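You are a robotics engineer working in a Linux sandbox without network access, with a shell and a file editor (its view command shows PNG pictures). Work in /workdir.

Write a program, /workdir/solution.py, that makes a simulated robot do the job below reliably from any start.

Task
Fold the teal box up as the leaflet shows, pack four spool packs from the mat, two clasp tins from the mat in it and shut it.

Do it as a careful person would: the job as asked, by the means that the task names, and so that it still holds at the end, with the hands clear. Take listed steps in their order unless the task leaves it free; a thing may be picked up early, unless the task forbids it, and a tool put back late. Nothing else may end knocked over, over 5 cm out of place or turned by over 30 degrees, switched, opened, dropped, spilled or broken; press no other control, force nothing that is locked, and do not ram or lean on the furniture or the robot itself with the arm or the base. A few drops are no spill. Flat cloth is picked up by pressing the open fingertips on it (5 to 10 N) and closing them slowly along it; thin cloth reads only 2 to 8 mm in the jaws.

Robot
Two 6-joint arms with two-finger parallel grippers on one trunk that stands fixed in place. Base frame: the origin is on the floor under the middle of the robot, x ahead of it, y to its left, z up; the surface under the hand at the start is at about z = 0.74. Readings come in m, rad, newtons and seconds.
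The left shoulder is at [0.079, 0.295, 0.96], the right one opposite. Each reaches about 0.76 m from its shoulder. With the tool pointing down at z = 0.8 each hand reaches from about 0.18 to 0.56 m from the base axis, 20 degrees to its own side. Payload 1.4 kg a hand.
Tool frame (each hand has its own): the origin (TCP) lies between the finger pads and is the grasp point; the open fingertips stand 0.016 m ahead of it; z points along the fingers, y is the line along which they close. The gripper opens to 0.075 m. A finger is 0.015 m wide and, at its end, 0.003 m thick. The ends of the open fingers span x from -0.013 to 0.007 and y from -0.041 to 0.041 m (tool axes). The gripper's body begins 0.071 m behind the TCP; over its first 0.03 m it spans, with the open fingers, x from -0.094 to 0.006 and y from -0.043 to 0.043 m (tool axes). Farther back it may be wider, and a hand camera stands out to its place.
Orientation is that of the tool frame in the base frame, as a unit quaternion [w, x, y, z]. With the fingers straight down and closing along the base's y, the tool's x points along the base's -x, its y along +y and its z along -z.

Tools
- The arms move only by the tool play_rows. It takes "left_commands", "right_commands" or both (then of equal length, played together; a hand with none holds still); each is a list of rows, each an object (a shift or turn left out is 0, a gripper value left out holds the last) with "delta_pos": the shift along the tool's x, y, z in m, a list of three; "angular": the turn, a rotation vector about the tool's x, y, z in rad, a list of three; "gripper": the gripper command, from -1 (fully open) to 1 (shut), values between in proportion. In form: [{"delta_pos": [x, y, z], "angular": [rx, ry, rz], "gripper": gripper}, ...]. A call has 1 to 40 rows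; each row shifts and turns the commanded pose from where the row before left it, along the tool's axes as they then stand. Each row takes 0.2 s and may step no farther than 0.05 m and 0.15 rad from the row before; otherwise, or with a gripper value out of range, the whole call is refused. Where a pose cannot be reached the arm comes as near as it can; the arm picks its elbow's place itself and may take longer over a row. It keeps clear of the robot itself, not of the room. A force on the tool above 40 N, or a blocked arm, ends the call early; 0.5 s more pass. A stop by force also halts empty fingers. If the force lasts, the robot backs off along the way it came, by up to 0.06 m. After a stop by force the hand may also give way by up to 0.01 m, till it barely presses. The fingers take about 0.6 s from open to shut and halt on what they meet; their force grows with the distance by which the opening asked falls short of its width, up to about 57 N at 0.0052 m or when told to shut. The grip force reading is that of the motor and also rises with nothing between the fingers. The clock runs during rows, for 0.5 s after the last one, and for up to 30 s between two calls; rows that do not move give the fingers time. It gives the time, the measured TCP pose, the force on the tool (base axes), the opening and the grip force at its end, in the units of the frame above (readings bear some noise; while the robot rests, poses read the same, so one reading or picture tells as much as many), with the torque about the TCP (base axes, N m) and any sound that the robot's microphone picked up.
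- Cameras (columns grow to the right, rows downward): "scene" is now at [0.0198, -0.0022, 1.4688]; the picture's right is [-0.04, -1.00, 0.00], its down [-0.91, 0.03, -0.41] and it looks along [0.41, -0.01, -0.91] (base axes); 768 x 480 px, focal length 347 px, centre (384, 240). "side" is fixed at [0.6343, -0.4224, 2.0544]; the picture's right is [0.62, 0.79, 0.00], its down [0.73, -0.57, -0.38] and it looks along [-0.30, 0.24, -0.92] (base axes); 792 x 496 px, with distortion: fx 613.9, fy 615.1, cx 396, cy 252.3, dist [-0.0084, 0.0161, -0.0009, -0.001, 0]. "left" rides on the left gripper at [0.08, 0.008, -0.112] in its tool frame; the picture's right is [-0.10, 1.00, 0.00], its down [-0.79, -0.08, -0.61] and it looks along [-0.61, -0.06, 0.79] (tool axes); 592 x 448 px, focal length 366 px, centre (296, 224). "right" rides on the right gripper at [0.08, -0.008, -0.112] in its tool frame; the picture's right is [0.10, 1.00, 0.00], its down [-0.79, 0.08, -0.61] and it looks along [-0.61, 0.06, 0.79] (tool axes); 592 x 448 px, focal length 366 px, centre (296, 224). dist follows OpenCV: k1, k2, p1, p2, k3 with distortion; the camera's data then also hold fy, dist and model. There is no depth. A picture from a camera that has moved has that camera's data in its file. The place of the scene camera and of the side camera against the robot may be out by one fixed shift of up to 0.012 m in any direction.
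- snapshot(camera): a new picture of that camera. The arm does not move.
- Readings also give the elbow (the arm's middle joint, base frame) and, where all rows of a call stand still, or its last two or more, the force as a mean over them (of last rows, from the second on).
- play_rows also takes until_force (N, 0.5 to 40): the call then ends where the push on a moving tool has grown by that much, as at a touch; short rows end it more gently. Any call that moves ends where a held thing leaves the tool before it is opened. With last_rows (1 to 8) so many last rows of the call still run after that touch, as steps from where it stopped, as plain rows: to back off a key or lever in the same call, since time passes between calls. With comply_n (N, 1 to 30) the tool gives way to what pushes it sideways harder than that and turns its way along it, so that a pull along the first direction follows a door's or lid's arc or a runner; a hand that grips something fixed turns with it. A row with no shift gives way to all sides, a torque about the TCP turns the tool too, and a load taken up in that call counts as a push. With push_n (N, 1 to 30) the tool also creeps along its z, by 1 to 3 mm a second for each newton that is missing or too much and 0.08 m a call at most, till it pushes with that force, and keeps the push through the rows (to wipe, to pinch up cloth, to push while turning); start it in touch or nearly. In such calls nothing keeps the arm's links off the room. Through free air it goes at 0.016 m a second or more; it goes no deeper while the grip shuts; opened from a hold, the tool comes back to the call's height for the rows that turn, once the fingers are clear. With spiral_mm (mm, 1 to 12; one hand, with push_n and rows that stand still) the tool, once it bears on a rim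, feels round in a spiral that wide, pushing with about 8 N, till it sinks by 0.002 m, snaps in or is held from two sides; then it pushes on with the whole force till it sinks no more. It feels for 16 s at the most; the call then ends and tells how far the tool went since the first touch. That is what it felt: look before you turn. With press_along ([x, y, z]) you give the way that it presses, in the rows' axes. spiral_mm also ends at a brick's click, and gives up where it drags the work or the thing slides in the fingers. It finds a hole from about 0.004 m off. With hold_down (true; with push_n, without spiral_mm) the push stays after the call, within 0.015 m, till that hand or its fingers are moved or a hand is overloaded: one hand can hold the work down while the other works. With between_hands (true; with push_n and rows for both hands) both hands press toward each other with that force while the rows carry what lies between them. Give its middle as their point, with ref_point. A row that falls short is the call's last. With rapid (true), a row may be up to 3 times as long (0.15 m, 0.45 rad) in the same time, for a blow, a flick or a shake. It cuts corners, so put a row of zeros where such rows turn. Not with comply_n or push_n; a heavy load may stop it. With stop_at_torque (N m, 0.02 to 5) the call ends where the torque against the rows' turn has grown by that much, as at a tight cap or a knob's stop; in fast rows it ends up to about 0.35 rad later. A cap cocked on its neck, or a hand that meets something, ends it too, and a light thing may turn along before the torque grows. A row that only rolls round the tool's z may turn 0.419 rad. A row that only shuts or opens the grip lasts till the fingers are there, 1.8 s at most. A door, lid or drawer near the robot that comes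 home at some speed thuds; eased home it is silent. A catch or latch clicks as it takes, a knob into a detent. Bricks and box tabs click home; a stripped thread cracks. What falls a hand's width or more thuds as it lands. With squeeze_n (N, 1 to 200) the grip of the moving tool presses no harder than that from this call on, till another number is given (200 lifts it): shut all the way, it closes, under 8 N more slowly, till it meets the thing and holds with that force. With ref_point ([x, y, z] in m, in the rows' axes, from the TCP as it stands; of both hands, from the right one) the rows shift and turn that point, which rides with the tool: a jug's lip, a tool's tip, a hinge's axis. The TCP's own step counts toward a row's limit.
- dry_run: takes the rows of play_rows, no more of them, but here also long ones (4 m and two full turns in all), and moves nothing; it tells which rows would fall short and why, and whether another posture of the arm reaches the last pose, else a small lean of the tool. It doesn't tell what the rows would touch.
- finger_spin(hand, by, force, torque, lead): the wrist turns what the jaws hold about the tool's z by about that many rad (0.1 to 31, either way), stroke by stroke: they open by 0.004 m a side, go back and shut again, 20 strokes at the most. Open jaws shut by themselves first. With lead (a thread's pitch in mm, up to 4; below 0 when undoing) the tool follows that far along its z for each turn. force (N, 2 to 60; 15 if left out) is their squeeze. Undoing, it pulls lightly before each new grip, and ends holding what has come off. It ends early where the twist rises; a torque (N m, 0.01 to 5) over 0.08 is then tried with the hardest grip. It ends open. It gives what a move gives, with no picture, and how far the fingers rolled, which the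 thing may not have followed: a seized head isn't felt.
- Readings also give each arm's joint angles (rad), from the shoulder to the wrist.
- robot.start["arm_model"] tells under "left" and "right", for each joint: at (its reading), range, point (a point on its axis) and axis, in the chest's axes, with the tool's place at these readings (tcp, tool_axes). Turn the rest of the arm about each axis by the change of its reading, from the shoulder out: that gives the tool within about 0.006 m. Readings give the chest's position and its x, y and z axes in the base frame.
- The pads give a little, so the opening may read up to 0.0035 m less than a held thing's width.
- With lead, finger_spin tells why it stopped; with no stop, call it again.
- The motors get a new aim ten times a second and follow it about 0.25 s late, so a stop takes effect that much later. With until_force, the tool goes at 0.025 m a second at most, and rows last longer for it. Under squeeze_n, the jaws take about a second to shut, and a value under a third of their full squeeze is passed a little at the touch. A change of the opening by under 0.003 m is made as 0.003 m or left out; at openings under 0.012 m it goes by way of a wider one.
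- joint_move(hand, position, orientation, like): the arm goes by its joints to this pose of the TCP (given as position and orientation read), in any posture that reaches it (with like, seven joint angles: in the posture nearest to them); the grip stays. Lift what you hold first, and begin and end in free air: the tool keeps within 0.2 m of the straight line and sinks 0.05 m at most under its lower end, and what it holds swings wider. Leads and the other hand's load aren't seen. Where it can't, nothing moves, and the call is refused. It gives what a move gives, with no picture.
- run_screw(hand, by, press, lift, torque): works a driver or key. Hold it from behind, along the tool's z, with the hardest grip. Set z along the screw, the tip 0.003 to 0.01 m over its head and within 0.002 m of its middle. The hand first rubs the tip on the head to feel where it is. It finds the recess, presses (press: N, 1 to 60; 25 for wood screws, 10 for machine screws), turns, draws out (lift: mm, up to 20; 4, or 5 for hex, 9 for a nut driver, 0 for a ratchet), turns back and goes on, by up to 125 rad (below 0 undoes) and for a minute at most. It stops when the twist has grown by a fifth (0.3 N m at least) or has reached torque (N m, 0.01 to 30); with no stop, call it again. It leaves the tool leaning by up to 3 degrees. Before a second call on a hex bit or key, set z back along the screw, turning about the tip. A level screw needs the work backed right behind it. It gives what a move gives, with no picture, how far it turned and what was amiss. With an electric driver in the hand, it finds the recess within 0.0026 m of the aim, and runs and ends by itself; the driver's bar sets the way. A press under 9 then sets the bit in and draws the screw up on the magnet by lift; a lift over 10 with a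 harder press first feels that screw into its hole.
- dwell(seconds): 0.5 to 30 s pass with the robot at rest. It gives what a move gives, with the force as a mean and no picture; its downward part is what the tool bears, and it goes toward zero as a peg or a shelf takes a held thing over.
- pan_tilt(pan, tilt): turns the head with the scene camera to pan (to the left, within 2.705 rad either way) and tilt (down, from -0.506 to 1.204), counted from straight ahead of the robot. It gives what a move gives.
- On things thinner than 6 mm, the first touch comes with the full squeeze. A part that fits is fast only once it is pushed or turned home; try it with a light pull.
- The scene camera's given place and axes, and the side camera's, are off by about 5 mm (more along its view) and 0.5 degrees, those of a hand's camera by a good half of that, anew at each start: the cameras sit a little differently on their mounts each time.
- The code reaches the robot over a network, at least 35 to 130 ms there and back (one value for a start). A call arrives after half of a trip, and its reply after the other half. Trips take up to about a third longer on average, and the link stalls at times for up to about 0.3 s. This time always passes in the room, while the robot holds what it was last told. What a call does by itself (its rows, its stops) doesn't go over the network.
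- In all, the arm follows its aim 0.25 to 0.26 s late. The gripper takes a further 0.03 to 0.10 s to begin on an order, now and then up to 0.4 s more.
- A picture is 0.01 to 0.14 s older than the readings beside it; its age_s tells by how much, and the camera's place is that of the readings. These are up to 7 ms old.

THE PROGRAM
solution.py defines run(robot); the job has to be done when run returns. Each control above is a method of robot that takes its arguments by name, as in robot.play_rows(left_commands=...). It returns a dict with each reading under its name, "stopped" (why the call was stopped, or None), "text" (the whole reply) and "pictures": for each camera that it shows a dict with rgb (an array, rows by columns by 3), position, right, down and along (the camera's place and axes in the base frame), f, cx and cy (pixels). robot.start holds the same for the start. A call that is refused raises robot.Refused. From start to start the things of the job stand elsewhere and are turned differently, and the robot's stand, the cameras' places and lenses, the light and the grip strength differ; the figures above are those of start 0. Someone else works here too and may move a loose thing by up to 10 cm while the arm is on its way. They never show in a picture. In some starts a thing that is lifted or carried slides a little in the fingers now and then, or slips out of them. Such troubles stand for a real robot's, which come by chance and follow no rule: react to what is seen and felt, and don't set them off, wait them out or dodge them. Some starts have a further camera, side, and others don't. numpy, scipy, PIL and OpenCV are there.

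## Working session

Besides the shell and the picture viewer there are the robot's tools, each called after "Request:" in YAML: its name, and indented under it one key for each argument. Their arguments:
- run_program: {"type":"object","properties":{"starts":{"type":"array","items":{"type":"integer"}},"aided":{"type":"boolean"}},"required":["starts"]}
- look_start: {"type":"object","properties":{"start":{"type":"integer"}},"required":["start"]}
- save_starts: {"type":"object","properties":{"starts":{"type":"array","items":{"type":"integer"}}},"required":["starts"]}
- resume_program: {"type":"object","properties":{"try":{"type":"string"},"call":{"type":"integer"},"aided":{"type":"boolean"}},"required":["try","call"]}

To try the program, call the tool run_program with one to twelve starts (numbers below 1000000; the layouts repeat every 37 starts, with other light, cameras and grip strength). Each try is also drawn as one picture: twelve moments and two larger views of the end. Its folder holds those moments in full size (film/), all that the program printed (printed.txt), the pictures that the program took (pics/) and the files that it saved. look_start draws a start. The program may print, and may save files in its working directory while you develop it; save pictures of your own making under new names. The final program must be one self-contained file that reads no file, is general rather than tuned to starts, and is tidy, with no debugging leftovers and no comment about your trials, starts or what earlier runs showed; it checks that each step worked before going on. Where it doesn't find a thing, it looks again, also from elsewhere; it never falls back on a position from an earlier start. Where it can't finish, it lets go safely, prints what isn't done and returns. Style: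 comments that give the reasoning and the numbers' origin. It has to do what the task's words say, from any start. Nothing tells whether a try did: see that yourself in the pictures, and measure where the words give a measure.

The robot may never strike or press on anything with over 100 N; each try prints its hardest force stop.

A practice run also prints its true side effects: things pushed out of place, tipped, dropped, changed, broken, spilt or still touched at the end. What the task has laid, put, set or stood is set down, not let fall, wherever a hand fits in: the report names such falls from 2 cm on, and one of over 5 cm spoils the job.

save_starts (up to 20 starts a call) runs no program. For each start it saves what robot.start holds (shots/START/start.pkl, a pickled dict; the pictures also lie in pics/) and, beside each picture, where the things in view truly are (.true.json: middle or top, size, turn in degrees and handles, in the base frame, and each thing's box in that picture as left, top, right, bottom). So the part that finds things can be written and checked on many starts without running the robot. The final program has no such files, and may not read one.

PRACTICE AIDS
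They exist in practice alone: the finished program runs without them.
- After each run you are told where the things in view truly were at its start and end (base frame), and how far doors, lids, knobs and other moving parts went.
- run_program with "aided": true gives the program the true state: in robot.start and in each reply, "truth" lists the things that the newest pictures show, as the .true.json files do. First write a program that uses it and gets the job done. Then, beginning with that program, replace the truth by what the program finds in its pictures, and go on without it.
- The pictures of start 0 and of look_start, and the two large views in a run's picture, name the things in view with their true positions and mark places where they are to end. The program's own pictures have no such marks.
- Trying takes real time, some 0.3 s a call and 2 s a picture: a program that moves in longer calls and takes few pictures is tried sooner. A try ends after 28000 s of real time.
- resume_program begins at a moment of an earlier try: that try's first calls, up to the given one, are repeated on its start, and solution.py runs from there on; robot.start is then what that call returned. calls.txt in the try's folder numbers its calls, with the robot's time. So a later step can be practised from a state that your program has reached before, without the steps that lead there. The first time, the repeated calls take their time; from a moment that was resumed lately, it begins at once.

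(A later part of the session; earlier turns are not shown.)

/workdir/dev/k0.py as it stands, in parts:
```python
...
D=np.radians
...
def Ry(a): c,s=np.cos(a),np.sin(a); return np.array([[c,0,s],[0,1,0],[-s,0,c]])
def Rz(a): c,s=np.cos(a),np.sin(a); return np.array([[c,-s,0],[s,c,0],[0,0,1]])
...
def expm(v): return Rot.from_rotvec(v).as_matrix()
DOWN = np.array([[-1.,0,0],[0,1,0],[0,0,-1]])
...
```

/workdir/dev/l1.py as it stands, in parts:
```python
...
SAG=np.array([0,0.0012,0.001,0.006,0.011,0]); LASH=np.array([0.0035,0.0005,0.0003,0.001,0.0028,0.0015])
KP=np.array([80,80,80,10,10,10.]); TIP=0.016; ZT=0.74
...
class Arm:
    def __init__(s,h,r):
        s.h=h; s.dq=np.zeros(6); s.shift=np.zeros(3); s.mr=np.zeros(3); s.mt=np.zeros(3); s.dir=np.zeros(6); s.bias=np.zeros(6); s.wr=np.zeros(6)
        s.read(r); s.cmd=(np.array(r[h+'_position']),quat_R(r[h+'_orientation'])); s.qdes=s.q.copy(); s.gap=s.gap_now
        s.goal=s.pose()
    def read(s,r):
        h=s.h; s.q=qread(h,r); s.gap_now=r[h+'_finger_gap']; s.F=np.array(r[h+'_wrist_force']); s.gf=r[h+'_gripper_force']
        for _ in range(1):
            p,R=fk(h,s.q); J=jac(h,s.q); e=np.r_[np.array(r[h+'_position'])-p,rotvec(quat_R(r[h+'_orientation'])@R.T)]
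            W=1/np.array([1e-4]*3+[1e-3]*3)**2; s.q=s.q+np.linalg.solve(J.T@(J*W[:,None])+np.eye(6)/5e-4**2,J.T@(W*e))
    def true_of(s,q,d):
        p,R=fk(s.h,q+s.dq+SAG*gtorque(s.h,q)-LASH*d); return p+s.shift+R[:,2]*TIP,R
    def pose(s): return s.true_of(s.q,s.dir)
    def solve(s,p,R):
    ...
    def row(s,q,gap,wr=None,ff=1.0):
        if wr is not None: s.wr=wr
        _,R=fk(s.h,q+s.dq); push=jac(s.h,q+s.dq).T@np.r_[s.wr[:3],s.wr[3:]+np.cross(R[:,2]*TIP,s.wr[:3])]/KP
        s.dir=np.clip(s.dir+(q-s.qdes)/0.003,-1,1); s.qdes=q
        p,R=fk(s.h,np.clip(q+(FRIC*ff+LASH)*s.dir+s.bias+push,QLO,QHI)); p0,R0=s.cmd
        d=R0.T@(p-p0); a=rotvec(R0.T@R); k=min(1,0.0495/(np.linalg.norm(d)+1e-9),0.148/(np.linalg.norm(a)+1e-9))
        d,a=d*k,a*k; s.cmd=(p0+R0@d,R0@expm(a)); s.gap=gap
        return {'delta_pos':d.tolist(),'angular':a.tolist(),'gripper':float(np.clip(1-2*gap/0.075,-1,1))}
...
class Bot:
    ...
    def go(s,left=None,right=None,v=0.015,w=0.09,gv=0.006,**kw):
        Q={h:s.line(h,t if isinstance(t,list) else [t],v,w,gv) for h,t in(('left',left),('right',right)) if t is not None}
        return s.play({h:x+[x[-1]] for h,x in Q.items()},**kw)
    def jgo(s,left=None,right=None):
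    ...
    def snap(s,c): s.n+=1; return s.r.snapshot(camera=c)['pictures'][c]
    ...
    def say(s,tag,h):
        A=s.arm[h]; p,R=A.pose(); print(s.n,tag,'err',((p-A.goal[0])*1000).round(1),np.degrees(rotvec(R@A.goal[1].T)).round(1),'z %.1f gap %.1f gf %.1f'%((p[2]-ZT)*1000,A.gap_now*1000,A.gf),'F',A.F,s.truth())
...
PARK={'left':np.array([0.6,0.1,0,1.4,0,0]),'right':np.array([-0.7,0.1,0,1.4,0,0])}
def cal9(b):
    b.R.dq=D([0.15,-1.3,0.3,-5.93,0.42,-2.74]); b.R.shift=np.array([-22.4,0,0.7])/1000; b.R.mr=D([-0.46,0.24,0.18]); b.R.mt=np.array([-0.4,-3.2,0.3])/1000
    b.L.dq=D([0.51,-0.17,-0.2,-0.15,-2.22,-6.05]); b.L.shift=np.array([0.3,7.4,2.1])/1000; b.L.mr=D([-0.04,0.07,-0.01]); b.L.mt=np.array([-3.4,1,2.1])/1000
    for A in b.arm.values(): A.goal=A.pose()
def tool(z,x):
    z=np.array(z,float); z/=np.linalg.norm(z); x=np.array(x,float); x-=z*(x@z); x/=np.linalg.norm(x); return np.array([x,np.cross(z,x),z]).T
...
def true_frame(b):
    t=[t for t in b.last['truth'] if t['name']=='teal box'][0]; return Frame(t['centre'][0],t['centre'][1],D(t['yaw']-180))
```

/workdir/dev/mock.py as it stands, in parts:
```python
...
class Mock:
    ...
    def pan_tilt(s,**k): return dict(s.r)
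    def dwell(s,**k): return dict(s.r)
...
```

View /workdir/view/a.png

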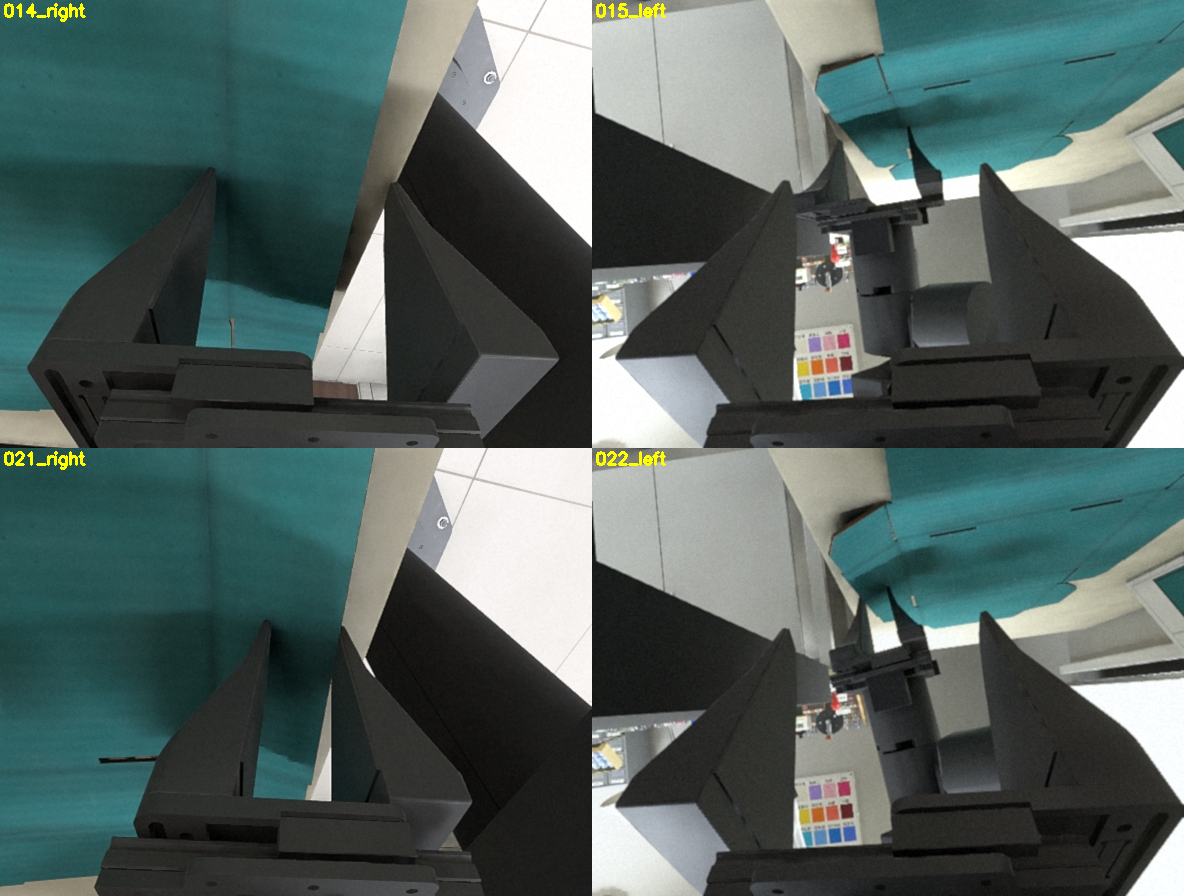

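```bash
cd /workdir; cat > dev/e11.py <<'E'
def run(robot):
    np.set_printoptions(precision=4,suppress=True,linewidth=200)
    b=Bot(robot); cal9(b)
    b.jgo(left=PARK['left'],right=PARK['right']); robot.pan_tilt(pan=-0.2,tilt=1.152); b.snap('scene')
    B=true_frame(b)
    R0=tool(-B.z,-B.v); sg=1
    def inner(d,t,g,N,dz=0,cmd=None,k=1):
        R=expm(-sg*B.v*D(t))@R0; yin=-sg*R[:,1]*np.sign(R[:,1]@B.u); F=np.array([0,0,-N])
        return (B.p(sg*(0.0965-d),-0.02,0.003+dz)-yin*(g+0.003)/2,R,g if cmd is None else cmd,np.r_[F,np.cross(yin*(g+0.003)/2*k,F)])
    def arc(th,d,N,cmd):
        x,z=d+0.053*np.cos(D(th)),0.053*np.sin(D(th))-0.0035
        return inner(d,np.degrees(np.arctan2(z,x)),np.hypot(x,z)-0.003,N,0,cmd)
    b.jgo(right=inner(0.02,-2.5,0.075,0,0.03))
    b.go(right=[inner(0.02,-2.5,0.075,0),inner(0.02,-2.5,0.075,24,k=0.6)],v=0.005); b.say('press','right')
    b.go(right=inner(0.019,-2.5,0.070,24,cmd=0,k=0.6),gv=1,squeeze_n=7); b.say('shut','right'); b.snap('right')
    b.go(right=inner(0.019,-2.5,0.070,24,cmd=0,k=0.6),gv=1); b.say('shut','right')
    for th in (5,10,20,30,40,50,60,70,80):
        b.go(right=arc(th,0.018,24,0),w=0.05); b.say(str(th),'right')
        if th in (30,80): b.snap('right')
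    p=arc(80,0.018,10,0.075); b.go(right=p,gv=0.02,squeeze_n=200); b.say('let go','right')
    b.go(right=inner(0.02,0,0.075,8)); b.say('back','right'); b.snap('right')
    b.go(right=inner(0.02,0,0.075,20)); b.say('press','right')
    for g in (0.054,0.045,0.03,0.02):
        b.go(right=inner(0.015,0,g,20)); b.say(f'close {g}','right')
    b.snap('right')
    b.go(right=inner(0.012,0,0.072,10)); b.say('open','right')
    for t in (0,15,30,45,60):
        b.go(right=[inner(0.003,0,0.06,8,0.003),inner(0.003,0,0.002,8,0.003)]); b.say('grip','right')
        b.go(right=inner(0.003,t,0.002,8,0.003)); b.say(f'bend {t}','right')
        b.go(right=[inner(0.003,t,0.06,8,0.003),inner(0.003,0,0.06,8,0.003)]); b.say('open','right')
    robot.dwell(seconds=10); b.go(right=inner(0.003,0,0.06,0,0.003)); b.say('later','right')
E
cat dev/k0.py dev/l1.py dev/e11.py > solution.py; python3 dev/mock.py 9 2>&1| tail -2
```

```text
44 later err [-3.4 -2.2 -6.5] [0.6 1.6 0.3] z -0.5 gap 60.0 gf 0.1 F [-0.5 -0.2  0.4] box [0.397, -0.143, 0.741] -173.0 t0 
calls 38
```

Request:
run_program:
  starts: [9]
  aided: true

```text
start 9: the program ran to its end; ended at 113 s after 46 calls; force stops 0; side effects: order box left side is still touched; picture: runs/020_start9/film.png
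truly, at the start (base frame, m): teal box middle [0.397, -0.143, 0.741], turned -173.0 degrees; spool pack middle [0.456, 0.171, 0.759], turned -85.0 degrees; teal box inside top [0.397, -0.145, 0.743], turned -173.0 degrees; spool pack middle [0.368, 0.173, 0.759], turned -96.0 degrees; spool pack middle [0.371, 0.267, 0.759], turned -87.0 degrees; spool pack middle [0.459, 0.265, 0.759], turned -93.0 degrees; clasp tin middle [0.544, 0.169, 0.756], turned -91.0 degrees; clasp tin middle [0.547, 0.263, 0.756], turned -91.0 degrees; teal box right front ear middle [0.262, -0.046, 0.741], turned to -0.0 degrees (shut 90.0, open 0.0); teal box wall top middle [0.38, -0.001, 0.741], turned to -0.0 degrees (shut 90.0, open 0.0); teal box front wall middle [0.384, -0.03, 0.741], turned to -0.0 degrees (shut 90.0, open 0.0); teal box inner wall middle [0.377, 0.028, 0.741], turned to -0.0 degrees (shut 90.0, open 0.0); teal box right side middle [0.275, -0.157, 0.741], turned to 0.0 degrees (shut 90.0, open 0.0); mat middle [0.457, 0.218, 0.742], turned -91.0 degrees; teal box right back ear middle [0.288, -0.269, 0.741], turned to 0.0 degrees (shut 90.0, open 0.0); teal box left front ear middle [0.506, -0.017, 0.741], turned to -0.0 degrees (shut 90.0, open 0.0)
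truly, at the end (base frame, m): teal box middle [0.368, -0.155, 0.741], turned -172.0 degrees; spool pack middle [0.456, 0.171, 0.759], turned -85.0 degrees; teal box inside top [0.368, -0.157, 0.743], turned -172.0 degrees; spool pack middle [0.368, 0.173, 0.759], turned -96.0 degrees; spool pack middle [0.371, 0.267, 0.759], turned -87.0 degrees; spool pack middle [0.459, 0.265, 0.759], turned -93.0 degrees; clasp tin middle [0.544, 0.169, 0.756], turned -91.0 degrees; clasp tin middle [0.547, 0.263, 0.756], turned -91.0 degrees; teal box left side middle [0.49, -0.137, 0.741], turned to -0.0 degrees (shut 90.0, open 0.0); teal box left back ear middle [0.506, -0.249, 0.742], turned to 0.9 degrees (shut 90.0, open 0.0); teal box left front ear middle [0.473, -0.026, 0.742], turned to 0.8 degrees (shut 90.0, open 0.0); teal box back wall middle [0.384, -0.267, 0.742], turned to 0.0 degrees (shut 90.0, open 0.0); teal box front wall middle [0.351, -0.043, 0.742], turned to 0.0 degrees (shut 90.0, open 0.0); teal box left lid wing middle [0.512, -0.361, 0.742], turned to 0.2 degrees (shut 90.0, open 0.0); leaflet middle [0.726, -0.112, 0.873], turned -91.0 degrees; teal box wall top middle [0.347, -0.013, 0.742], turned to 0.1 degrees (shut 90.0, open 0.0)
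truly, parts that move: teal box right front ear turns from 90 (shut) to 0 (open) degrees: -0 at the start, -0 to -0 on the way, -0 at the end; teal box wall top turns from 90 (shut) to 0 (open) degrees: -0 at the start, -0 to 0.1 on the way, 0.1 at the end; teal box front wall turns from 90 (shut) to 0 (open) degrees: -0 at the start, -0 to 0.8 on the way, 0 at the end; teal box inner wall turns from 90 (shut) to 0 (open) degrees: -0 at the start, -0.1 to -0 on the way, 0 at the end; teal box right side turns from 90 (shut) to 0 (open) degrees: 0 at the start, 0 to 0 on the way, -0 at the end; teal box right back ear turns from 90 (shut) to 0 (open) degrees: 0 at the start, 0 to 0 on the way, 0 at the end; teal box left front ear turns from 90 (shut) to 0 (open) degrees: -0 at the start, -0 to 0.8 on the way, 0.8 at the end; teal box right lid wing turns from 90 (shut) to 0 (open) degrees: 0 at the start, 0 to 0 on the way, 0 at the end
-1.3 -0.4] z 0.7 gap 29.7 gf 0.1 F [ 7.4  1.3 18.5] box [0.389, -0.147, 0.741] -174.0 t0 fw=1 lbe=1
26 close 0.02 err [ 8.1 -5.9 -2.5] [-0.4 -1.4 -0.5] z 0.5 gap 19.8 gf 0.1 F [ 9.3  0.8 19.9] box [0.389, -0.147, 0.741] -174.0 t0 fw=1 lbe=1
28 open err [ 6.  -2.  -0.2] [-0.6 -0.8  0.2] z 2.8 gap 71.9 gf 0.0 F [-4.6 -0.9 12.2] box [0.382, -0.148, 0.741] -173.0 t0 lbe=1
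29 grip err [ 4.6 -4.4 -4.4] [-0.5 -0.6 -0.5] z 1.6 gap 2.6 gf 0.1 F [10.   1.8  6.5] box [0.389, -0.147, 0.741] -173.0 t0 lbe=1
30 bend 0 err [ 4.6 -4.4 -4.5] [-0.5 -0.6 -0.5] z 1.5 gap 2.6 gf 0.1 F [10.4  1.   7.4] box [0.389, -0.147, 0.741] -173.0 t0 lbe=1
31 open err [-1.7 -1.2 -4.2] [-0.4  1.  -0. ] z 1.8 gap 59.8 gf 0.1 F [-4.8  0.1 10.2] box [0.377, -0.148, 0.741] -173.0 t0 lbe=1
32 grip err [ 5.3 -3.3 -4.5] [-0.2 -0.9 -0.3] z 1.5 gap 1.3 gf 0.0 F [11.1  2.8  7.8] box [0.38, -0.148, 0.741] -173.0 t0 lbe=1
33 bend 15 err [-2.1 -4.8 -5.2] [-1.3  0.5  0.1] z 1.4 gap 1.1 gf 0.1 F [8.1 3.2 6.7] box [0.375, -0.15, 0.741] -173.0 t0 lbe=1
34 open err [-25.6 -13.1 -25.4] [-2.7  6.3 -0.8] z -19.4 gap 60.3 gf 0.7 F [-6.1 -0.3  6.1] box [0.372, -0.15, 0.741] -173.0 t0 lbe=1
35 grip err [ 4.1 -4.3 -4.3] [-0.6 -0.5 -0.5] z 1.7 gap 2.6 gf 0.0 F [7.9 0.7 7. ] box [0.377, -0.15, 0.741] -173.0 t0 lbe=1
36 bend 30 err [-5.  -5.9 -4.9] [-1.7  1.   0.2] z 2.4 gap 2.2 gf 0.0 F [6.3 0.5 3.6] box [0.37, -0.153, 0.741] -172.0 t0 lbe=1
37 open err [-24.4 -13.3 -24.7] [-2.5  5.9 -0.8] z -18.7 gap 59.8 gf 0.3 F [-0.7  0.4  5.3] box [0.371, -0.152, 0.741] -172.0 t0 lbe=1
38 grip err [ 4.8 -4.5 -4.4] [-0.7 -0.9 -0.5] z 1.6 gap 2.0 gf 0.1 F [10.4  2.5  7.4] box [0.376, -0.152, 0.741] -172.0 t0 lbe=1 lfe=1
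39 bend 45 err [-6.8 -7.5 -5.3] [-1.7  1.2 -0.2] z 2.5 gap 1.3 gf 0.1 F [ 1.  -0.2 11.3] box [0.366, -0.155, 0.741] -172.0 t0 lbe=1 lfe=1
40 open err [-24.3 -14.1 -26. ] [-2.9  6.  -0.8] z -20.0 gap 60.5 gf 0.2 F [1.5 0.9 5.9] box [0.37, -0.154, 0.741] -172.0 t0 lbe=1 lfe=1
41 grip err [ 4.1 -5.1 -4.4] [-0.8 -0.7 -0.5] z 1.6 gap 1.1 gf 0.0 F [10.   3.3  8.1] box [0.374, -0.153, 0.741] -172.0 t0 lbe=1 lfe=1
42 bend 60 err [-8.8 -8.6 -7. ] [-2.   0.9 -0.5] z 1.2 gap 0.4 gf 0.0 F [ 3.2  1.  10.1] box [0.365, -0.157, 0.741] -171.0 t0 lbe=1 lfe=1
43 open err [-24.7 -14.6 -24.9] [-3.1  5.8 -0.7] z -18.9 gap 59.8 gf 0.3 F [-1.5 -0.7  6.2] box [0.368, -0.155, 0.741] -172.0 t0 lbe=1 lfe=1
44 later err [ 2.5 -3.9 -3.5] [-0.9  0.3 -0.2] z 2.5 gap 59.6 gf 0.0 F [12.9  5.8  3.7] box [0.368, -0.155, 0.741] -172.0 t0 lbe=1 lfe=1
```

```bash
cd /workdir; head -22 runs/020_start9/printed.txt | cut -c1-170
```

```text
4 press err [-5.4  0.1 -3.2] [-1.3  0.4  0.5] z -1.9 gap 74.1 gf 0.0 F [-11.   -4.2  28.7] box [0.397, -0.143, 0.742] -173.0 t0 lbe=1
5 shut err [ 1.   0.6 -1.2] [-0.9 -1.1  0.4] z 0.2 gap 62.5 gf 5.3 F [ 4.8  2.3 23.4] box [0.397, -0.143, 0.741] -173.0 t0 lbe=1
7 shut err [ 1.2  0.7 -1.2] [-0.9 -1.2  0.4] z 0.2 gap 62.5 gf 5.4 F [ 4.   1.6 22.7] box [0.397, -0.143, 0.741] -173.0 t0 lbe=1
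8 5 err [-11.5  -0.6  -2.4] [-0.6  1.6 -0.4] z 1.1 gap 33.0 gf 3.2 F [-1.8  0.1 22.5] box [0.398, -0.143, 0.741] -174.0 t0 lbe=1
9 10 err [-22.7  -2.6  -4.7] [-1.1  3.7 -0.8] z 1.2 gap 0.0 gf 5.2 F [ 0.8  2.  23.6] box [0.402, -0.142, 0.741] -174.0 t0 lbe=1
10 20 err [-23.2  -3.5  -9.6] [-0.8  3.8 -0.8] z 0.7 gap 0.0 gf 5.3 F [ 1.2  0.5 21.8] box [0.402, -0.142, 0.741] -174.0 t0 lbe=1
11 30 err [-23.7  -4.7 -15. ] [-0.7  4.4 -0.7] z -0.5 gap 0.0 gf 5.1 F [ 2.2  1.2 20.5] box [0.402, -0.142, 0.741] -174.0 t0 lbe=1
13 40 err [-23.1  -5.3 -19.6] [-0.8  4.3 -0.4] z -1.3 gap 0.0 gf 5.1 F [ 2.8  1.9 19. ] box [0.402, -0.142, 0.741] -174.0 t0 lbe=1
   ! stopped in row 4 (right hand): the arm was blocked (hand on something outside); the commanded pose is now the measured one [('stopped in row 4 (right hand)', 'the ar
14 50 err [-0.2  1.2  0.5] [-0.1 -0.1  0.2] z 1.5 gap 0.0 gf 5.2 F [0.9 0.6 1.1] box [0.402, -0.142, 0.741] -174.0 t0 lbe=1
   ! stopped in row 9 (right hand): the arm was blocked (hand on something outside); the commanded pose is now the measured one [('stopped in row 9 (right hand)', 'the ar
15 60 err [-0.2  1.2  0.5] [-0.1 -0.1  0.2] z 1.6 gap 0.0 gf 4.9 F [1.3 2.4 0.1] box [0.395, -0.145, 0.741] -174.0 t0 lbe=1
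   ! stopped in row 9 (right hand): the arm was blocked; the commanded pose is now the measured one [('stopped in row 9 (right hand)', 'the arm was blocked; the commanded
16 70 err [-0.4  1.   0.1] [-0.2 -0.1  0.1] z 1.6 gap 0.0 gf 4.7 F [0.8 0.6 0.9] box [0.388, -0.148, 0.741] -174.0 t0 lbe=1
   ! stopped in row 9 (right hand): the arm was blocked (hand on something outside); the commanded pose is now the measured one [('stopped in row 9 (right hand)', 'the ar
17 80 err [-0.5  1.   0.1] [-0.1 -0.1  0.1] z 1.7 gap 0.0 gf 5.5 F [ 1.7  0.9 -2. ] box [0.388, -0.148, 0.741] -174.0 t0 lbe=1
19 let go err [-2.9 -6.8  4.9] [-1.8 -0.3 -0.8] z 32.3 gap 73.9 gf 0.1 F [-8.6 -0.7 12.7] box [0.39, -0.148, 0.741] -174.0 t0 lbe=1
20 back err [-13.9 -11.9 -12.1] [-2.3  3.9 -0.7] z -9.1 gap 74.8 gf 0.8 F [-6.5 -2.7  8.9] box [0.393, -0.147, 0.741] -174.0 t0 lbe=1
22 press err [-3.4 -7.3 -3.1] [-1.2  1.5 -0.6] z -0.1 gap 74.8 gf 0.0 F [ 5.9  4.5 24.2] box [0.393, -0.147, 0.741] -174.0 t0 lbe=1
23 close 0.054 err [ 1.7 -5.  -2.2] [-0.2 -0.3 -0.3] z 0.8 gap 56.1 gf 9.6 F [ 7.9  3.3 19.6] box [0.39, -0.147, 0.741] -174.0 t0 fw=1 lbe=1 ls=4
24 close 0.045 err [ 8.3 -4.6 -1.3] [ 0.1 -1.5 -0.4] z 1.7 gap 44.4 gf 0.1 F [ 5.5  0.2 19.3] box [0.388, -0.147, 0.741] -174.0 t0 fw=1 lbe=1
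25 close 0.03 err [ 8.  -5.4 -2.3] [-0.4 -1.3 -0.4] z 0.7 gap 29.7 gf 0.1 F [ 7.4  1.3 18.5] box [0.389, -0.147, 0.741] -174.0 t0 fw=1 lbe=1
```

```bash
cd /workdir; python3 - <<'E'
s=open('dev/l1.py').read()
s=s.replace("np.cross(R[:,2]*TIP,s.wr[:3])]/KP","np.cross(R[:,2]*TIP,s.wr[:3])]*(1/KP+SAG); s.flex=push*SAG/(1/KP+SAG)")
s=s.replace("s.wr=np.zeros(6)\n        s.read(r)","s.wr=np.zeros(6); s.flex=np.zeros(6)\n        s.read(r)")
s=s.replace("def pose(s): return s.true_of(s.q,s.dir)","def pose(s): return s.true_of(s.q-s.flex,s.dir)")
open('dev/l1.py','w').write(s)
E
cat > dev/e12.py <<'E'
def run(robot):
    np.set_printoptions(precision=4,suppress=True,linewidth=200)
    b=Bot(robot); cal9(b)
    b.jgo(left=PARK['left'],right=PARK['right']); robot.pan_tilt(pan=-0.2,tilt=1.152); b.snap('scene')
    B=true_frame(b)
    R0=tool(-B.z,-B.v); sg=-1
    def inner(d,t,g,N,dz=0,cmd=None,k=1):
        R=expm(-sg*B.v*D(t))@R0; yin=-sg*R[:,1]*np.sign(R[:,1]@B.u); F=np.array([0,0,-N])
        return (B.p(sg*(0.0965-d),-0.02,0.003+dz)-yin*(g+0.003)/2,R,g if cmd is None else cmd,np.r_[F,np.cross(yin*(g+0.003)/2*k,F)])
    def arc(th,d,N,sq):
        x,z=d+0.053*np.cos(D(th)),0.053*np.sin(D(th))-0.0035; g=np.hypot(x,z)-0.003
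        return inner(d,np.degrees(np.arctan2(z,x)),g,N,0,g-sq)
    b.jgo(right=inner(0.02,-2.5,0.075,0,0.03))
    b.go(right=[inner(0.02,-2.5,0.075,0),inner(0.02,-2.5,0.075,26,k=0.6)],v=0.005); b.say('press','right')
    b.go(right=arc(0,0.019,26,0.004),gv=0.004); b.say('shut','right')
    for th,d in ((5,0.017),(10,0.015),(20,0.013),(30,0.011),(40,0.009),(48,0.008)):
        b.go(right=arc(th,d,26,0.005),w=0.05); b.say(str(th),'right')
    b.go(right=[inner(0.012,36,0.070,10),inner(0.012,0,0.072,0,0.02)]); b.say('let go','right')
    R=expm(B.v*D(-25))@tool(-B.z,-B.v); yin=R[:,1]*np.sign(R[:,1]@B.u)
    P=lambda u,z,F=(0,0,0):(B.p(u,-0.065,z)+yin*0.039,R,0.075,B.R@np.array(F,float))
    b.jgo(right=P(-0.165,0.04)); B=true_frame(b)
    Rl=Rz(D(-40))@Ry(D(-40))@DOWN
    b.jgo(left=(B.p(0.03,0.075,0.03),Rl,0.075)); b.go(left=[(B.p(0.03,0.075,0.003),Rl),(B.p(0.03,0.075,0.003),Rl,0.075,[0,0,-20])],v=0.005); b.say('hold','left')
    b.go(right=P(-0.16,0.001)); b.go(right=P(-0.142,0.001,(1,0,0)),v=0.004); b.say('under','right'); b.snap('right')
    def C(th,f=2.5):
        t=D(th); r=0.04; return P(-0.0965-r*np.cos(t),r*np.sin(t)-0.008*np.cos(t),(f*np.sin(t+0.5),0,f*np.cos(t+0.5)))
    lo=20
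    for th in (45,60,75,90,105,120,135):
        b.go(right=[C(t) for t in np.arange(lo,th+1,5)],v=0.008); b.say(f'th {th}','right')
        if th in(90,135): b.snap('left'); b.snap('right')
        b.go(right=[C(t,0) for t in np.arange(th,19,-15)]+[P(-0.16,0.01)],v=0.01); b.say('back','right')
    robot.dwell(seconds=10); b.go(right=P(-0.160,0.01)); b.say('later','right')
E
cat dev/k0.py dev/l1.py dev/e12.py > solution.py; python3 dev/mock.py 9 2>&1| tail -2
```

```text
37 later err [ 0.2 -1.2  3.8] [ 0.2 -1.6 -0.7] z 30.2 gap 75.0 gf 0.1 F [-0.5 -0.2  0.4] box [0.397, -0.143, 0.741] -173.0 t0 
calls 31
```

Request:
run_program:
  starts: [9]
  aided: true

```text
start 9: the program ran to its end; ended at 110 s after 39 calls; force stops 0; side effects: order box is still touched; picture: runs/021_start9/film.png
truly, at the start (base frame, m): teal box middle [0.397, -0.143, 0.741], turned -173.0 degrees; spool pack middle [0.456, 0.171, 0.759], turned -85.0 degrees; teal box inside top [0.397, -0.145, 0.743], turned -173.0 degrees; spool pack middle [0.368, 0.173, 0.759], turned -96.0 degrees; spool pack middle [0.371, 0.267, 0.759], turned -87.0 degrees; spool pack middle [0.459, 0.265, 0.759], turned -93.0 degrees; clasp tin middle [0.544, 0.169, 0.756], turned -91.0 degrees; clasp tin middle [0.547, 0.263, 0.756], turned -91.0 degrees; teal box right front ear middle [0.262, -0.046, 0.741], turned to -0.0 degrees (shut 90.0, open 0.0); teal box wall top middle [0.38, -0.001, 0.741], turned to -0.0 degrees (shut 90.0, open 0.0); teal box front wall middle [0.384, -0.03, 0.741], turned to -0.0 degrees (shut 90.0, open 0.0); teal box inner wall middle [0.377, 0.028, 0.741], turned to -0.0 degrees (shut 90.0, open 0.0); teal box right side middle [0.275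, -0.157, 0.741], turned to 0.0 degrees (shut 90.0, open 0.0); mat middle [0.457, 0.218, 0.742], turned -91.0 degrees; teal box right back ear middle [0.288, -0.269, 0.741], turned to 0.0 degrees (shut 90.0, open 0.0); teal box left front ear middle [0.506, -0.017, 0.741], turned to -0.0 degrees (shut 90.0, open 0.0)
truly, at the end (base frame, m): teal box middle [0.42, -0.138, 0.741], turned -166.0 degrees; spool pack middle [0.456, 0.171, 0.759], turned -85.0 degrees; teal box inside top [0.421, -0.139, 0.743], turned -166.0 degrees; spool pack middle [0.368, 0.173, 0.759], turned -96.0 degrees; spool pack middle [0.371, 0.267, 0.759], turned -87.0 degrees; spool pack middle [0.459, 0.265, 0.759], turned -93.0 degrees; clasp tin middle [0.544, 0.169, 0.756], turned -91.0 degrees; clasp tin middle [0.547, 0.263, 0.756], turned -91.0 degrees; teal box front wall middle [0.393, -0.028, 0.742], turned to 0.5 degrees (shut 90.0, open 0.0); teal box wall top middle [0.386, 0.001, 0.742], turned to -0.0 degrees (shut 90.0, open 0.0); teal box right side middle [0.302, -0.167, 0.75], turned to 18.4 degrees (shut 90.0, open 0.0); teal box right back ear middle [0.329, -0.276, 0.75], turned to 0.2 degrees (shut 90.0, open 0.0); teal box inner wall middle [0.379, 0.03, 0.742], turned to -0.0 degrees (shut 90.0, open 0.0); teal box left front ear middle [0.512, 0.001, 0.742], turned to 0.8 degrees (shut 90.0, open 0.0); teal box right front ear middle [0.275, -0.058, 0.75], turned to -0.0 degrees (shut 90.0, open 0.0); teal box left side middle [0.54, -0.108, 0.742], turned to 0.7 degrees (shut 90.0, open 0.0)
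truly, parts that move: teal box right front ear turns from 90 (shut) to 0 (open) degrees: -0 at the start, -0 to -0 on the way, -0 at the end; teal box wall top turns from 90 (shut) to 0 (open) degrees: -0 at the start, -0 to -0 on the way, -0 at the end; teal box front wall turns from 90 (shut) to 0 (open) degrees: -0 at the start, -0 to 0.8 on the way, 0.5 at the end; teal box inner wall turns from 90 (shut) to 0 (open) degrees: -0 at the start, -0 to -0 on the way, -0 at the end; teal box right side turns from 90 (shut) to 0 (open) degrees: 0 at the start, 0 to 43.3 on the way, 18.4 at the end; teal box right back ear turns from 90 (shut) to 0 (open) degrees: 0 at the start, 0 to 0.2 on the way, 0.2 at the end; teal box left front ear turns from 90 (shut) to 0 (open) degrees: -0 at the start, -0 to 0.8 on the way, 0.8 at the end; teal box right lid wing turns from 90 (shut) to 0 (open) degrees: 0 at the start, 0 to 0 on the way, 0 at the end
cked (hand on something outside); the commanded pose is now the measured one')]
15 hold err [-0.9 -0.8 -0.2] [ 0.1 -0.1 -0.2] z 14.8 gap 74.8 gf 0.1 F [0.1 0.  5.2] box [0.394, -0.143, 0.741] -173.0 t0 rs=16
17 under err [-29.2 -11.6  -7. ] [-2.7  7.6 -0.9] z 10.5 gap 75.0 gf 0.0 F [-13.7   2.4  22.8] box [0.394, -0.144, 0.741] -173.0 t0 rs=16
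19 th 45 err [ 0.3  0.3 -3.1] [ 0.6  1.4 -0.1] z 36.0 gap 75.0 gf 0.0 F [-2.6 -0.3 -8.1] box [0.409, -0.138, 0.743] -171.0 t1 bw=-1 rs=28
20 back err [-3.7 -0.3 -1.6] [ 0.1  1.5 -0.7] z 24.8 gap 75.0 gf 0.1 F [ 4.5  2.1 -2.8] box [0.411, -0.137, 0.742] -171.0 t0 rs=18
21 th 60 err [ 1.2 -1.8 -2.9] [ 0.1  1.  -0.5] z 44.2 gap 75.0 gf 0.1 F [-2.6  0.4 -6.3] box [0.417, -0.138, 0.744] -168.0 t1 bw=-1 fw=1 lfe=1 rs=29
22 back err [-4.  -0.9 -2.2] [-0.1  1.4 -0.8] z 24.2 gap 75.0 gf 0.1 F [ 5.1  0.7 -3.3] box [0.418, -0.138, 0.742] -167.0 t0 fw=1 lfe=1 ls=1 rs=18
23 th 75 err [13.9  6.   5.9] [ 1.4 -1.7 -0.3] z 58.9 gap 75.0 gf 0.0 F [-6.2 -1.6 -0.1] box [0.419, -0.138, 0.742] -167.0 t0 fw=1 lfe=1 rs=18
24 back err [-2.8 -1.9 -1.1] [-0.1  1.6 -0.8] z 25.3 gap 75.0 gf 0.1 F [ 4.9  1.6 -3.7] box [0.419, -0.138, 0.742] -167.0 t0 fw=1 lfe=1 ls=1 rs=18
25 th 90 err [ 9.1  3.  -0.8] [ 0.9 -0.3 -0.3] z 55.7 gap 75.0 gf 0.1 F [-5.7 -2.1  1.1] box [0.419, -0.138, 0.741] -167.0 t0 fw=1 lfe=1 rs=18
28 back err [-1.5 -1.9 -1.5] [-0.   1.5 -0.7] z 25.0 gap 75.0 gf 0.1 F [ 5.4  1.5 -2.9] box [0.419, -0.138, 0.741] -167.0 t0 fw=1 lfe=1 ls=1 rs=18
29 th 105 err [ 4.   2.5 -3.7] [ 1.   0.7 -0.5] z 53.5 gap 75.0 gf 0.1 F [-6.6 -1.8  0.8] box [0.42, -0.138, 0.742] -166.0 t0 fw=1 lfe=1 rs=18
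30 back err [-1.9 -1.5 -2.3] [ 0.   1.6 -0.9] z 24.2 gap 75.0 gf 0.0 F [ 5.3  0.8 -2.8] box [0.42, -0.138, 0.742] -166.0 t0 fw=1 lfe=1 ls=1 rs=18
31 th 120 err [ 1.6  1.2 -5.9] [ 0.7  1.5 -0.5] z 49.3 gap 75.0 gf 0.0 F [-6.  -1.3  2. ] box [0.42, -0.138, 0.742] -166.0 t0 fw=1 lfe=1 rs=18
32 back err [-1.9 -0.4 -1.1] [ 0.2  1.5 -0.7] z 25.4 gap 75.0 gf 0.1 F [ 5.   1.1 -3. ] box [0.42, -0.138, 0.742] -166.0 t0 fw=1 lfe=1 ls=1 rs=18
33 th 135 err [-5.6 -0.3 -8. ] [ 0.8  2.7 -0.4] z 42.4 gap 74.8 gf 0.1 F [-8.9 -2.6  3.6] box [0.42, -0.138, 0.741] -166.0 t0 fw=1 lfe=1 rs=18
36 back err [-3.9 -1.7 -1.3] [ 0.2  1.6 -0.6] z 25.2 gap 75.0 gf 0.1 F [ 4.8  1.3 -3.2] box [0.42, -0.138, 0.741] -166.0 t0 fw=1 lfe=1 ls=1 rs=18
37 later err [-5.  -2.2 -1.7] [ 0.1  1.6 -0.5] z 24.8 gap 75.0 gf 0.0 F [ 3.6  2.2 -3.6] box [0.42, -0.138, 0.741] -166.0 t0 lfe=1 ls=1 rs=18
```

```bash
cd /workdir; head -16 runs/021_start9/printed.txt | cut -c1-170
```

```text
4 press err [-4.5 -8.7  1.4] [-2.   0.9  0.3] z 2.7 gap 74.8 gf 0.0 F [ 4.3 -1.6 35.1] box [0.397, -0.143, 0.741] -173.0 t0 
5 shut err [-6.1 -9.1  1.6] [-2.3  1.1  0.3] z 2.9 gap 66.7 gf 7.3 F [-2.1 -1.7 34. ] box [0.393, -0.143, 0.741] -173.0 t0 
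6 5 err [-4.6 -7.3  2. ] [-2.5  1.3  0.6] z 5.5 gap 66.0 gf 20.6 F [-3.3 -0.2 28.7] box [0.393, -0.143, 0.741] -173.0 t0 rs=5
7 10 err [-4.1 -5.9  2.1] [-1.9  1.4  0.5] z 7.9 gap 63.6 gf 20.7 F [-3.   0.3 29.8] box [0.393, -0.143, 0.741] -173.0 t0 rs=10
8 20 err [-5.4 -4.2  2. ] [-1.4  1.7  0.5] z 12.3 gap 59.4 gf 10.6 F [-4.2 -0.6 28.7] box [0.393, -0.143, 0.741] -173.0 t0 rs=19
9 30 err [-6.1 -2.4  4.2] [-0.9  1.7  0.2] z 18.7 gap 55.0 gf 8.9 F [-3.8 -1.  29.2] box [0.393, -0.143, 0.741] -173.0 t0 rs=28
10 40 err [-7.2 -1.7  4.9] [-0.7  1.9 -0.2] z 23.2 gap 51.7 gf 6.0 F [-4.5  0.1 29.3] box [0.393, -0.143, 0.741] -173.0 t0 rs=37
11 48 err [-7.8 -1.2  4.8] [-0.5  2.2 -0.3] z 25.8 gap 49.5 gf 9.1 F [-6.1 -0.8 28.6] box [0.394, -0.143, 0.741] -173.0 t0 rs=43
12 let go err [-2.3 -2.1 -0.4] [-0.4  0.1  0.1] z 22.6 gap 72.4 gf 0.1 F [ 5.1  1.7 -2.7] box [0.394, -0.143, 0.741] -173.0 t0 rs=16
   ! stopped in row 14 (left hand): the arm was blocked (hand on something outside); the commanded pose is now the measured one [('stopped in row 14 (left hand)', 'the ar
15 hold err [-0.9 -0.8 -0.2] [ 0.1 -0.1 -0.2] z 14.8 gap 74.8 gf 0.1 F [0.1 0.  5.2] box [0.394, -0.143, 0.741] -173.0 t0 rs=16
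17 under err [-29.2 -11.6  -7. ] [-2.7  7.6 -0.9] z 10.5 gap 75.0 gf 0.0 F [-13.7   2.4  22.8] box [0.394, -0.144, 0.741] -173.0 t0 rs=16
19 th 45 err [ 0.3  0.3 -3.1] [ 0.6  1.4 -0.1] z 36.0 gap 75.0 gf 0.0 F [-2.6 -0.3 -8.1] box [0.409, -0.138, 0.743] -171.0 t1 bw=-1 rs=28
20 back err [-3.7 -0.3 -1.6] [ 0.1  1.5 -0.7] z 24.8 gap 75.0 gf 0.1 F [ 4.5  2.1 -2.8] box [0.411, -0.137, 0.742] -171.0 t0 rs=18
21 th 60 err [ 1.2 -1.8 -2.9] [ 0.1  1.  -0.5] z 44.2 gap 75.0 gf 0.1 F [-2.6  0.4 -6.3] box [0.417, -0.138, 0.744] -168.0 t1 bw=-1 fw=1 lfe=1 rs=29
22 back err [-4.  -0.9 -2.2] [-0.1  1.4 -0.8] z 24.2 gap 75.0 gf 0.1 F [ 5.1  0.7 -3.3] box [0.418, -0.138, 0.742] -167.0 t0 fw=1 lfe=1 ls=1 rs=18
```

```bash
cd /workdir; sed -i 's/\[0,0,-20\])\],v=0.005)/[0,0,-9])],v=0.005)/; s/b.go(right=P(-0.16,0.001)); b.go(right=P(-0.142,0.001,(1,0,0)),v=0.004)/b.go(right=P(-0.16,0.006)); b.go(right=P(-0.142,0.006),v=0.004)/; s/def C(th,f=2.5)/def C(th,f=1.2)/; s/Ry(D(-40))/Ry(D(-33))/' dev/e12.py; cat dev/k0.py dev/l1.py dev/e12.py > solution.py; python3 dev/mock.py 9 2>&1| tail -1
```

```text
calls 31
```

Request:
run_program:
  starts: [9]
  aided: true

```text
start 9: the program ran to its end; ended at 109 s after 39 calls; force stops 1, the hardest at 40 N; side effects: order box is still touched; order box front is still touched; picture: runs/022_start9/film.png
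truly, at the start (base frame, m): teal box middle [0.397, -0.143, 0.741], turned -173.0 degrees; spool pack middle [0.456, 0.171, 0.759], turned -85.0 degrees; teal box inside top [0.397, -0.145, 0.743], turned -173.0 degrees; spool pack middle [0.368, 0.173, 0.759], turned -96.0 degrees; spool pack middle [0.371, 0.267, 0.759], turned -87.0 degrees; spool pack middle [0.459, 0.265, 0.759], turned -93.0 degrees; clasp tin middle [0.544, 0.169, 0.756], turned -91.0 degrees; clasp tin middle [0.547, 0.263, 0.756], turned -91.0 degrees; teal box right front ear middle [0.262, -0.046, 0.741], turned to -0.0 degrees (shut 90.0, open 0.0); teal box wall top middle [0.38, -0.001, 0.741], turned to -0.0 degrees (shut 90.0, open 0.0); teal box front wall middle [0.384, -0.03, 0.741], turned to -0.0 degrees (shut 90.0, open 0.0); teal box inner wall middle [0.377, 0.028, 0.741], turned to -0.0 degrees (shut 90.0, open 0.0); teal box right side middle [0.275, -0.157, 0.741], turned to 0.0 degrees (shut 90.0, open 0.0); mat middle [0.457, 0.218, 0.742], turned -91.0 degrees; teal box right back ear middle [0.288, -0.269, 0.741], turned to 0.0 degrees (shut 90.0, open 0.0); teal box left front ear middle [0.506, -0.017, 0.741], turned to -0.0 degrees (shut 90.0, open 0.0)
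truly, at the end (base frame, m): teal box middle [0.39, -0.144, 0.741], turned -173.0 degrees; spool pack middle [0.456, 0.171, 0.759], turned -85.0 degrees; teal box inside top [0.39, -0.146, 0.743], turned -173.0 degrees; spool pack middle [0.368, 0.173, 0.759], turned -96.0 degrees; spool pack middle [0.371, 0.267, 0.759], turned -87.0 degrees; spool pack middle [0.459, 0.265, 0.759], turned -93.0 degrees; clasp tin middle [0.544, 0.169, 0.756], turned -91.0 degrees; clasp tin middle [0.547, 0.263, 0.756], turned -91.0 degrees; teal box front wall middle [0.376, -0.032, 0.741], turned to 0.0 degrees (shut 90.0, open 0.0); teal box right back ear middle [0.283, -0.271, 0.742], turned to 0.2 degrees (shut 90.0, open 0.0); teal box wall top middle [0.372, -0.002, 0.741], turned to 0.0 degrees (shut 90.0, open 0.0); teal box right side middle [0.268, -0.16, 0.742], turned to 0.1 degrees (shut 90.0, open 0.0); teal box inner wall middle [0.368, 0.027, 0.742], turned to -0.0 degrees (shut 90.0, open 0.0); teal box left front ear middle [0.498, -0.016, 0.742], turned to 0.0 degrees (shut 90.0, open 0.0); teal box left side middle [0.512, -0.128, 0.741], turned to 0.0 degrees (shut 90.0, open 0.0); teal box back wall middle [0.405, -0.256, 0.741], turned to 0.0 degrees (shut 90.0, open 0.0)
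truly, parts that move: teal box right front ear turns from 90 (shut) to 0 (open) degrees: -0 at the start, -0 to -0 on the way, 0 at the end; teal box wall top turns from 90 (shut) to 0 (open) degrees: -0 at the start, -0 to -0 on the way, 0 at the end; teal box front wall turns from 90 (shut) to 0 (open) degrees: -0 at the start, -0 to 0.2 on the way, 0 at the end; teal box inner wall turns from 90 (shut) to 0 (open) degrees: -0 at the start, -0 to -0 on the way, -0 at the end; teal box right side turns from 90 (shut) to 0 (open) degrees: 0 at the start, 0 to 0.1 on the way, 0.1 at the end; teal box right back ear turns from 90 (shut) to 0 (open) degrees: 0 at the start, 0 to 0.2 on the way, 0.2 at the end; teal box left front ear turns from 90 (shut) to 0 (open) degrees: -0 at the start, -0 to -0 on the way, 0 at the end; teal box right lid wing turns from 90 (shut) to 0 (open) degrees: 0 at the start, 0 to 0 on the way, 0 at the end
 1.2 -4.1  3.3] [-1.   0.1  0.1] z 21.6 gap 49.5 gf 0.0 F [-0.8  1.  31.6] box [0.392, -0.144, 0.741] -173.0 t0 
11 48 err [ 1.7 -3.2  4.3] [-0.6  0.1  0.1] z 25.3 gap 49.3 gf 0.0 F [-1.6  0.2 31.8] box [0.392, -0.144, 0.741] -173.0 t0 
12 let go err [-8.6 -5.2 -2.4] [-1.2  1.8  0.2] z 20.6 gap 72.6 gf 0.1 F [ 4.8  2.7 -2.3] box [0.39, -0.144, 0.741] -173.0 t0 
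15 hold err [ -0.3 -10.1   4. ] [-1.2  0.1  0.4] z 7.0 gap 74.8 gf 0.1 F [-1.2  0.7 13.5] box [0.39, -0.144, 0.742] -173.0 t0 
17 under err [-6.7 -4.2 -3. ] [-1.   1.7  0.1] z 19.5 gap 72.6 gf 0.0 F [-5.  -1.9  2.9] box [0.39, -0.144, 0.741] -173.0 t0 
19 th 45 err [5.1 0.7 4.7] [ 0.  -0.9  0.3] z 43.8 gap 72.6 gf 0.1 F [-2.   1.2 -5.8] box [0.39, -0.144, 0.741] -173.0 t0 
20 back err [-6.9 -5.9 -1.1] [-1.1  1.2  0.3] z 25.4 gap 72.6 gf 0.2 F [ 5.   2.  -3.4] box [0.39, -0.144, 0.741] -173.0 t0 
21 th 60 err [ 5.4 -0.5  2.7] [-0.3 -0.5  0.2] z 49.9 gap 72.6 gf 0.1 F [-2.   0.3 -5.3] box [0.39, -0.144, 0.741] -173.0 t0 
22 back err [-6.1 -5.6 -1.2] [-1.1  1.2  0.3] z 25.3 gap 72.6 gf 0.0 F [ 5.4  2.6 -3.8] box [0.39, -0.144, 0.741] -173.0 t0 
23 th 75 err [ 4.2 -0.4  2. ] [-0.1 -0.2  0.5] z 55.1 gap 72.6 gf 0.1 F [-4.8 -0.7  0.2] box [0.39, -0.144, 0.741] -173.0 t0 
24 back err [-5.6 -7.  -1.4] [-1.1  1.3  0.2] z 25.1 gap 72.6 gf 0.1 F [ 4.8  2.1 -3.8] box [0.39, -0.144, 0.741] -173.0 t0 
25 th 90 err [-0.1 -2.2 -2.1] [-0.6  0.6  0.6] z 54.4 gap 72.6 gf 0.1 F [-5.9 -2.3  0.9] box [0.39, -0.144, 0.741] -173.0 t0 
28 back err [-5.7 -6.6 -0.4] [-1.2  1.2  0.3] z 26.1 gap 72.6 gf 0.0 F [ 4.2  1.5 -2.9] box [0.39, -0.144, 0.741] -173.0 t0 
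29 th 105 err [-2.3 -2.3 -4.7] [-0.6  1.2  0.4] z 52.5 gap 72.6 gf 0.0 F [-6.6 -1.4  2. ] box [0.39, -0.144, 0.741] -173.0 t0 
30 back err [-5.  -7.2 -0.6] [-1.1  1.3  0.4] z 25.9 gap 72.6 gf 0.0 F [ 5.   1.5 -2.8] box [0.39, -0.144, 0.741] -173.0 t0 
31 th 120 err [-2.4 -2.9 -5.5] [-0.6  1.8  0.4] z 49.6 gap 72.6 gf 0.0 F [-6.4 -1.5  1.7] box [0.39, -0.144, 0.741] -173.0 t0 
32 back err [-5.3 -5.4 -0.2] [-1.1  1.3  0.4] z 26.3 gap 72.6 gf 0.1 F [ 4.7  2.  -2.8] box [0.39, -0.144, 0.741] -173.0 t0 
33 th 135 err [-5.2 -4.2 -7.3] [-1.   2.1  0.3] z 43.1 gap 72.6 gf 0.1 F [-6.  -0.9  2.7] box [0.39, -0.144, 0.741] -173.0 t0 
36 back err [-5.8 -5.6 -0.7] [-1.1  1.3  0.5] z 25.8 gap 72.6 gf 0.1 F [ 4.2  0.4 -2.5] box [0.39, -0.144, 0.741] -173.0 t0 
37 later err [-6.1 -5.6 -0.7] [-1.2  1.2  0.4] z 25.8 gap 72.6 gf 0.0 F [ 2.7  0.1 -2. ] box [0.39, -0.144, 0.741] -173.0 t0
```

```bash
cd /workdir; head -12 runs/022_start9/printed.txt | cut -c1-170
```

```text
4 press err [-5.  -8.6  1.3] [-2.   0.9  0.2] z 2.6 gap 74.8 gf 0.0 F [ 4.1 -1.7 35.4] box [0.397, -0.143, 0.741] -173.0 t0 
   ! stopped in row 2 (right hand): the force on the tool passed its limit at 40 N (the readings are from after the stop); the commanded pose is now the measured one [('s
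5 shut err [ 0.3  0.  -0. ] [-0.1 -0.1  0.2] z 4.8 gap 68.9 gf 0.1 F [0.2 1.8 2.8] box [0.393, -0.143, 0.741] -173.0 t0 
6 5 err [ -6.7 -12.1   1.6] [-3.3  1.5  0.2] z 5.2 gap 61.6 gf 0.1 F [-1.9 -0.2 30.2] box [0.393, -0.144, 0.741] -173.0 t0 
7 10 err [ -4.5 -10.5   1.2] [-3.1  1.   0.2] z 7.1 gap 58.3 gf 0.0 F [-1.5 -0.9 29. ] box [0.393, -0.144, 0.741] -173.0 t0 
8 20 err [-3.5 -8.1  1.6] [-2.2  1.   0.4] z 11.9 gap 57.9 gf 0.0 F [-2.5 -0.2 30.7] box [0.393, -0.144, 0.741] -173.0 t0 
9 30 err [-1.7 -6.1  1.4] [-1.6  0.8  0.3] z 15.9 gap 53.9 gf 0.1 F [-1.6 -1.  30. ] box [0.393, -0.144, 0.741] -173.0 t0 
10 40 err [ 1.2 -4.1  3.3] [-1.   0.1  0.1] z 21.6 gap 49.5 gf 0.0 F [-0.8  1.  31.6] box [0.392, -0.144, 0.741] -173.0 t0 
11 48 err [ 1.7 -3.2  4.3] [-0.6  0.1  0.1] z 25.3 gap 49.3 gf 0.0 F [-1.6  0.2 31.8] box [0.392, -0.144, 0.741] -173.0 t0 
12 let go err [-8.6 -5.2 -2.4] [-1.2  1.8  0.2] z 20.6 gap 72.6 gf 0.1 F [ 4.8  2.7 -2.3] box [0.39, -0.144, 0.741] -173.0 t0 
15 hold err [ -0.3 -10.1   4. ] [-1.2  0.1  0.4] z 7.0 gap 74.8 gf 0.1 F [-1.2  0.7 13.5] box [0.39, -0.144, 0.742] -173.0 t0 
17 under err [-6.7 -4.2 -3. ] [-1.   1.7  0.1] z 19.5 gap 72.6 gf 0.0 F [-5.  -1.9  2.9] box [0.39, -0.144, 0.741] -173.0 t0 
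```

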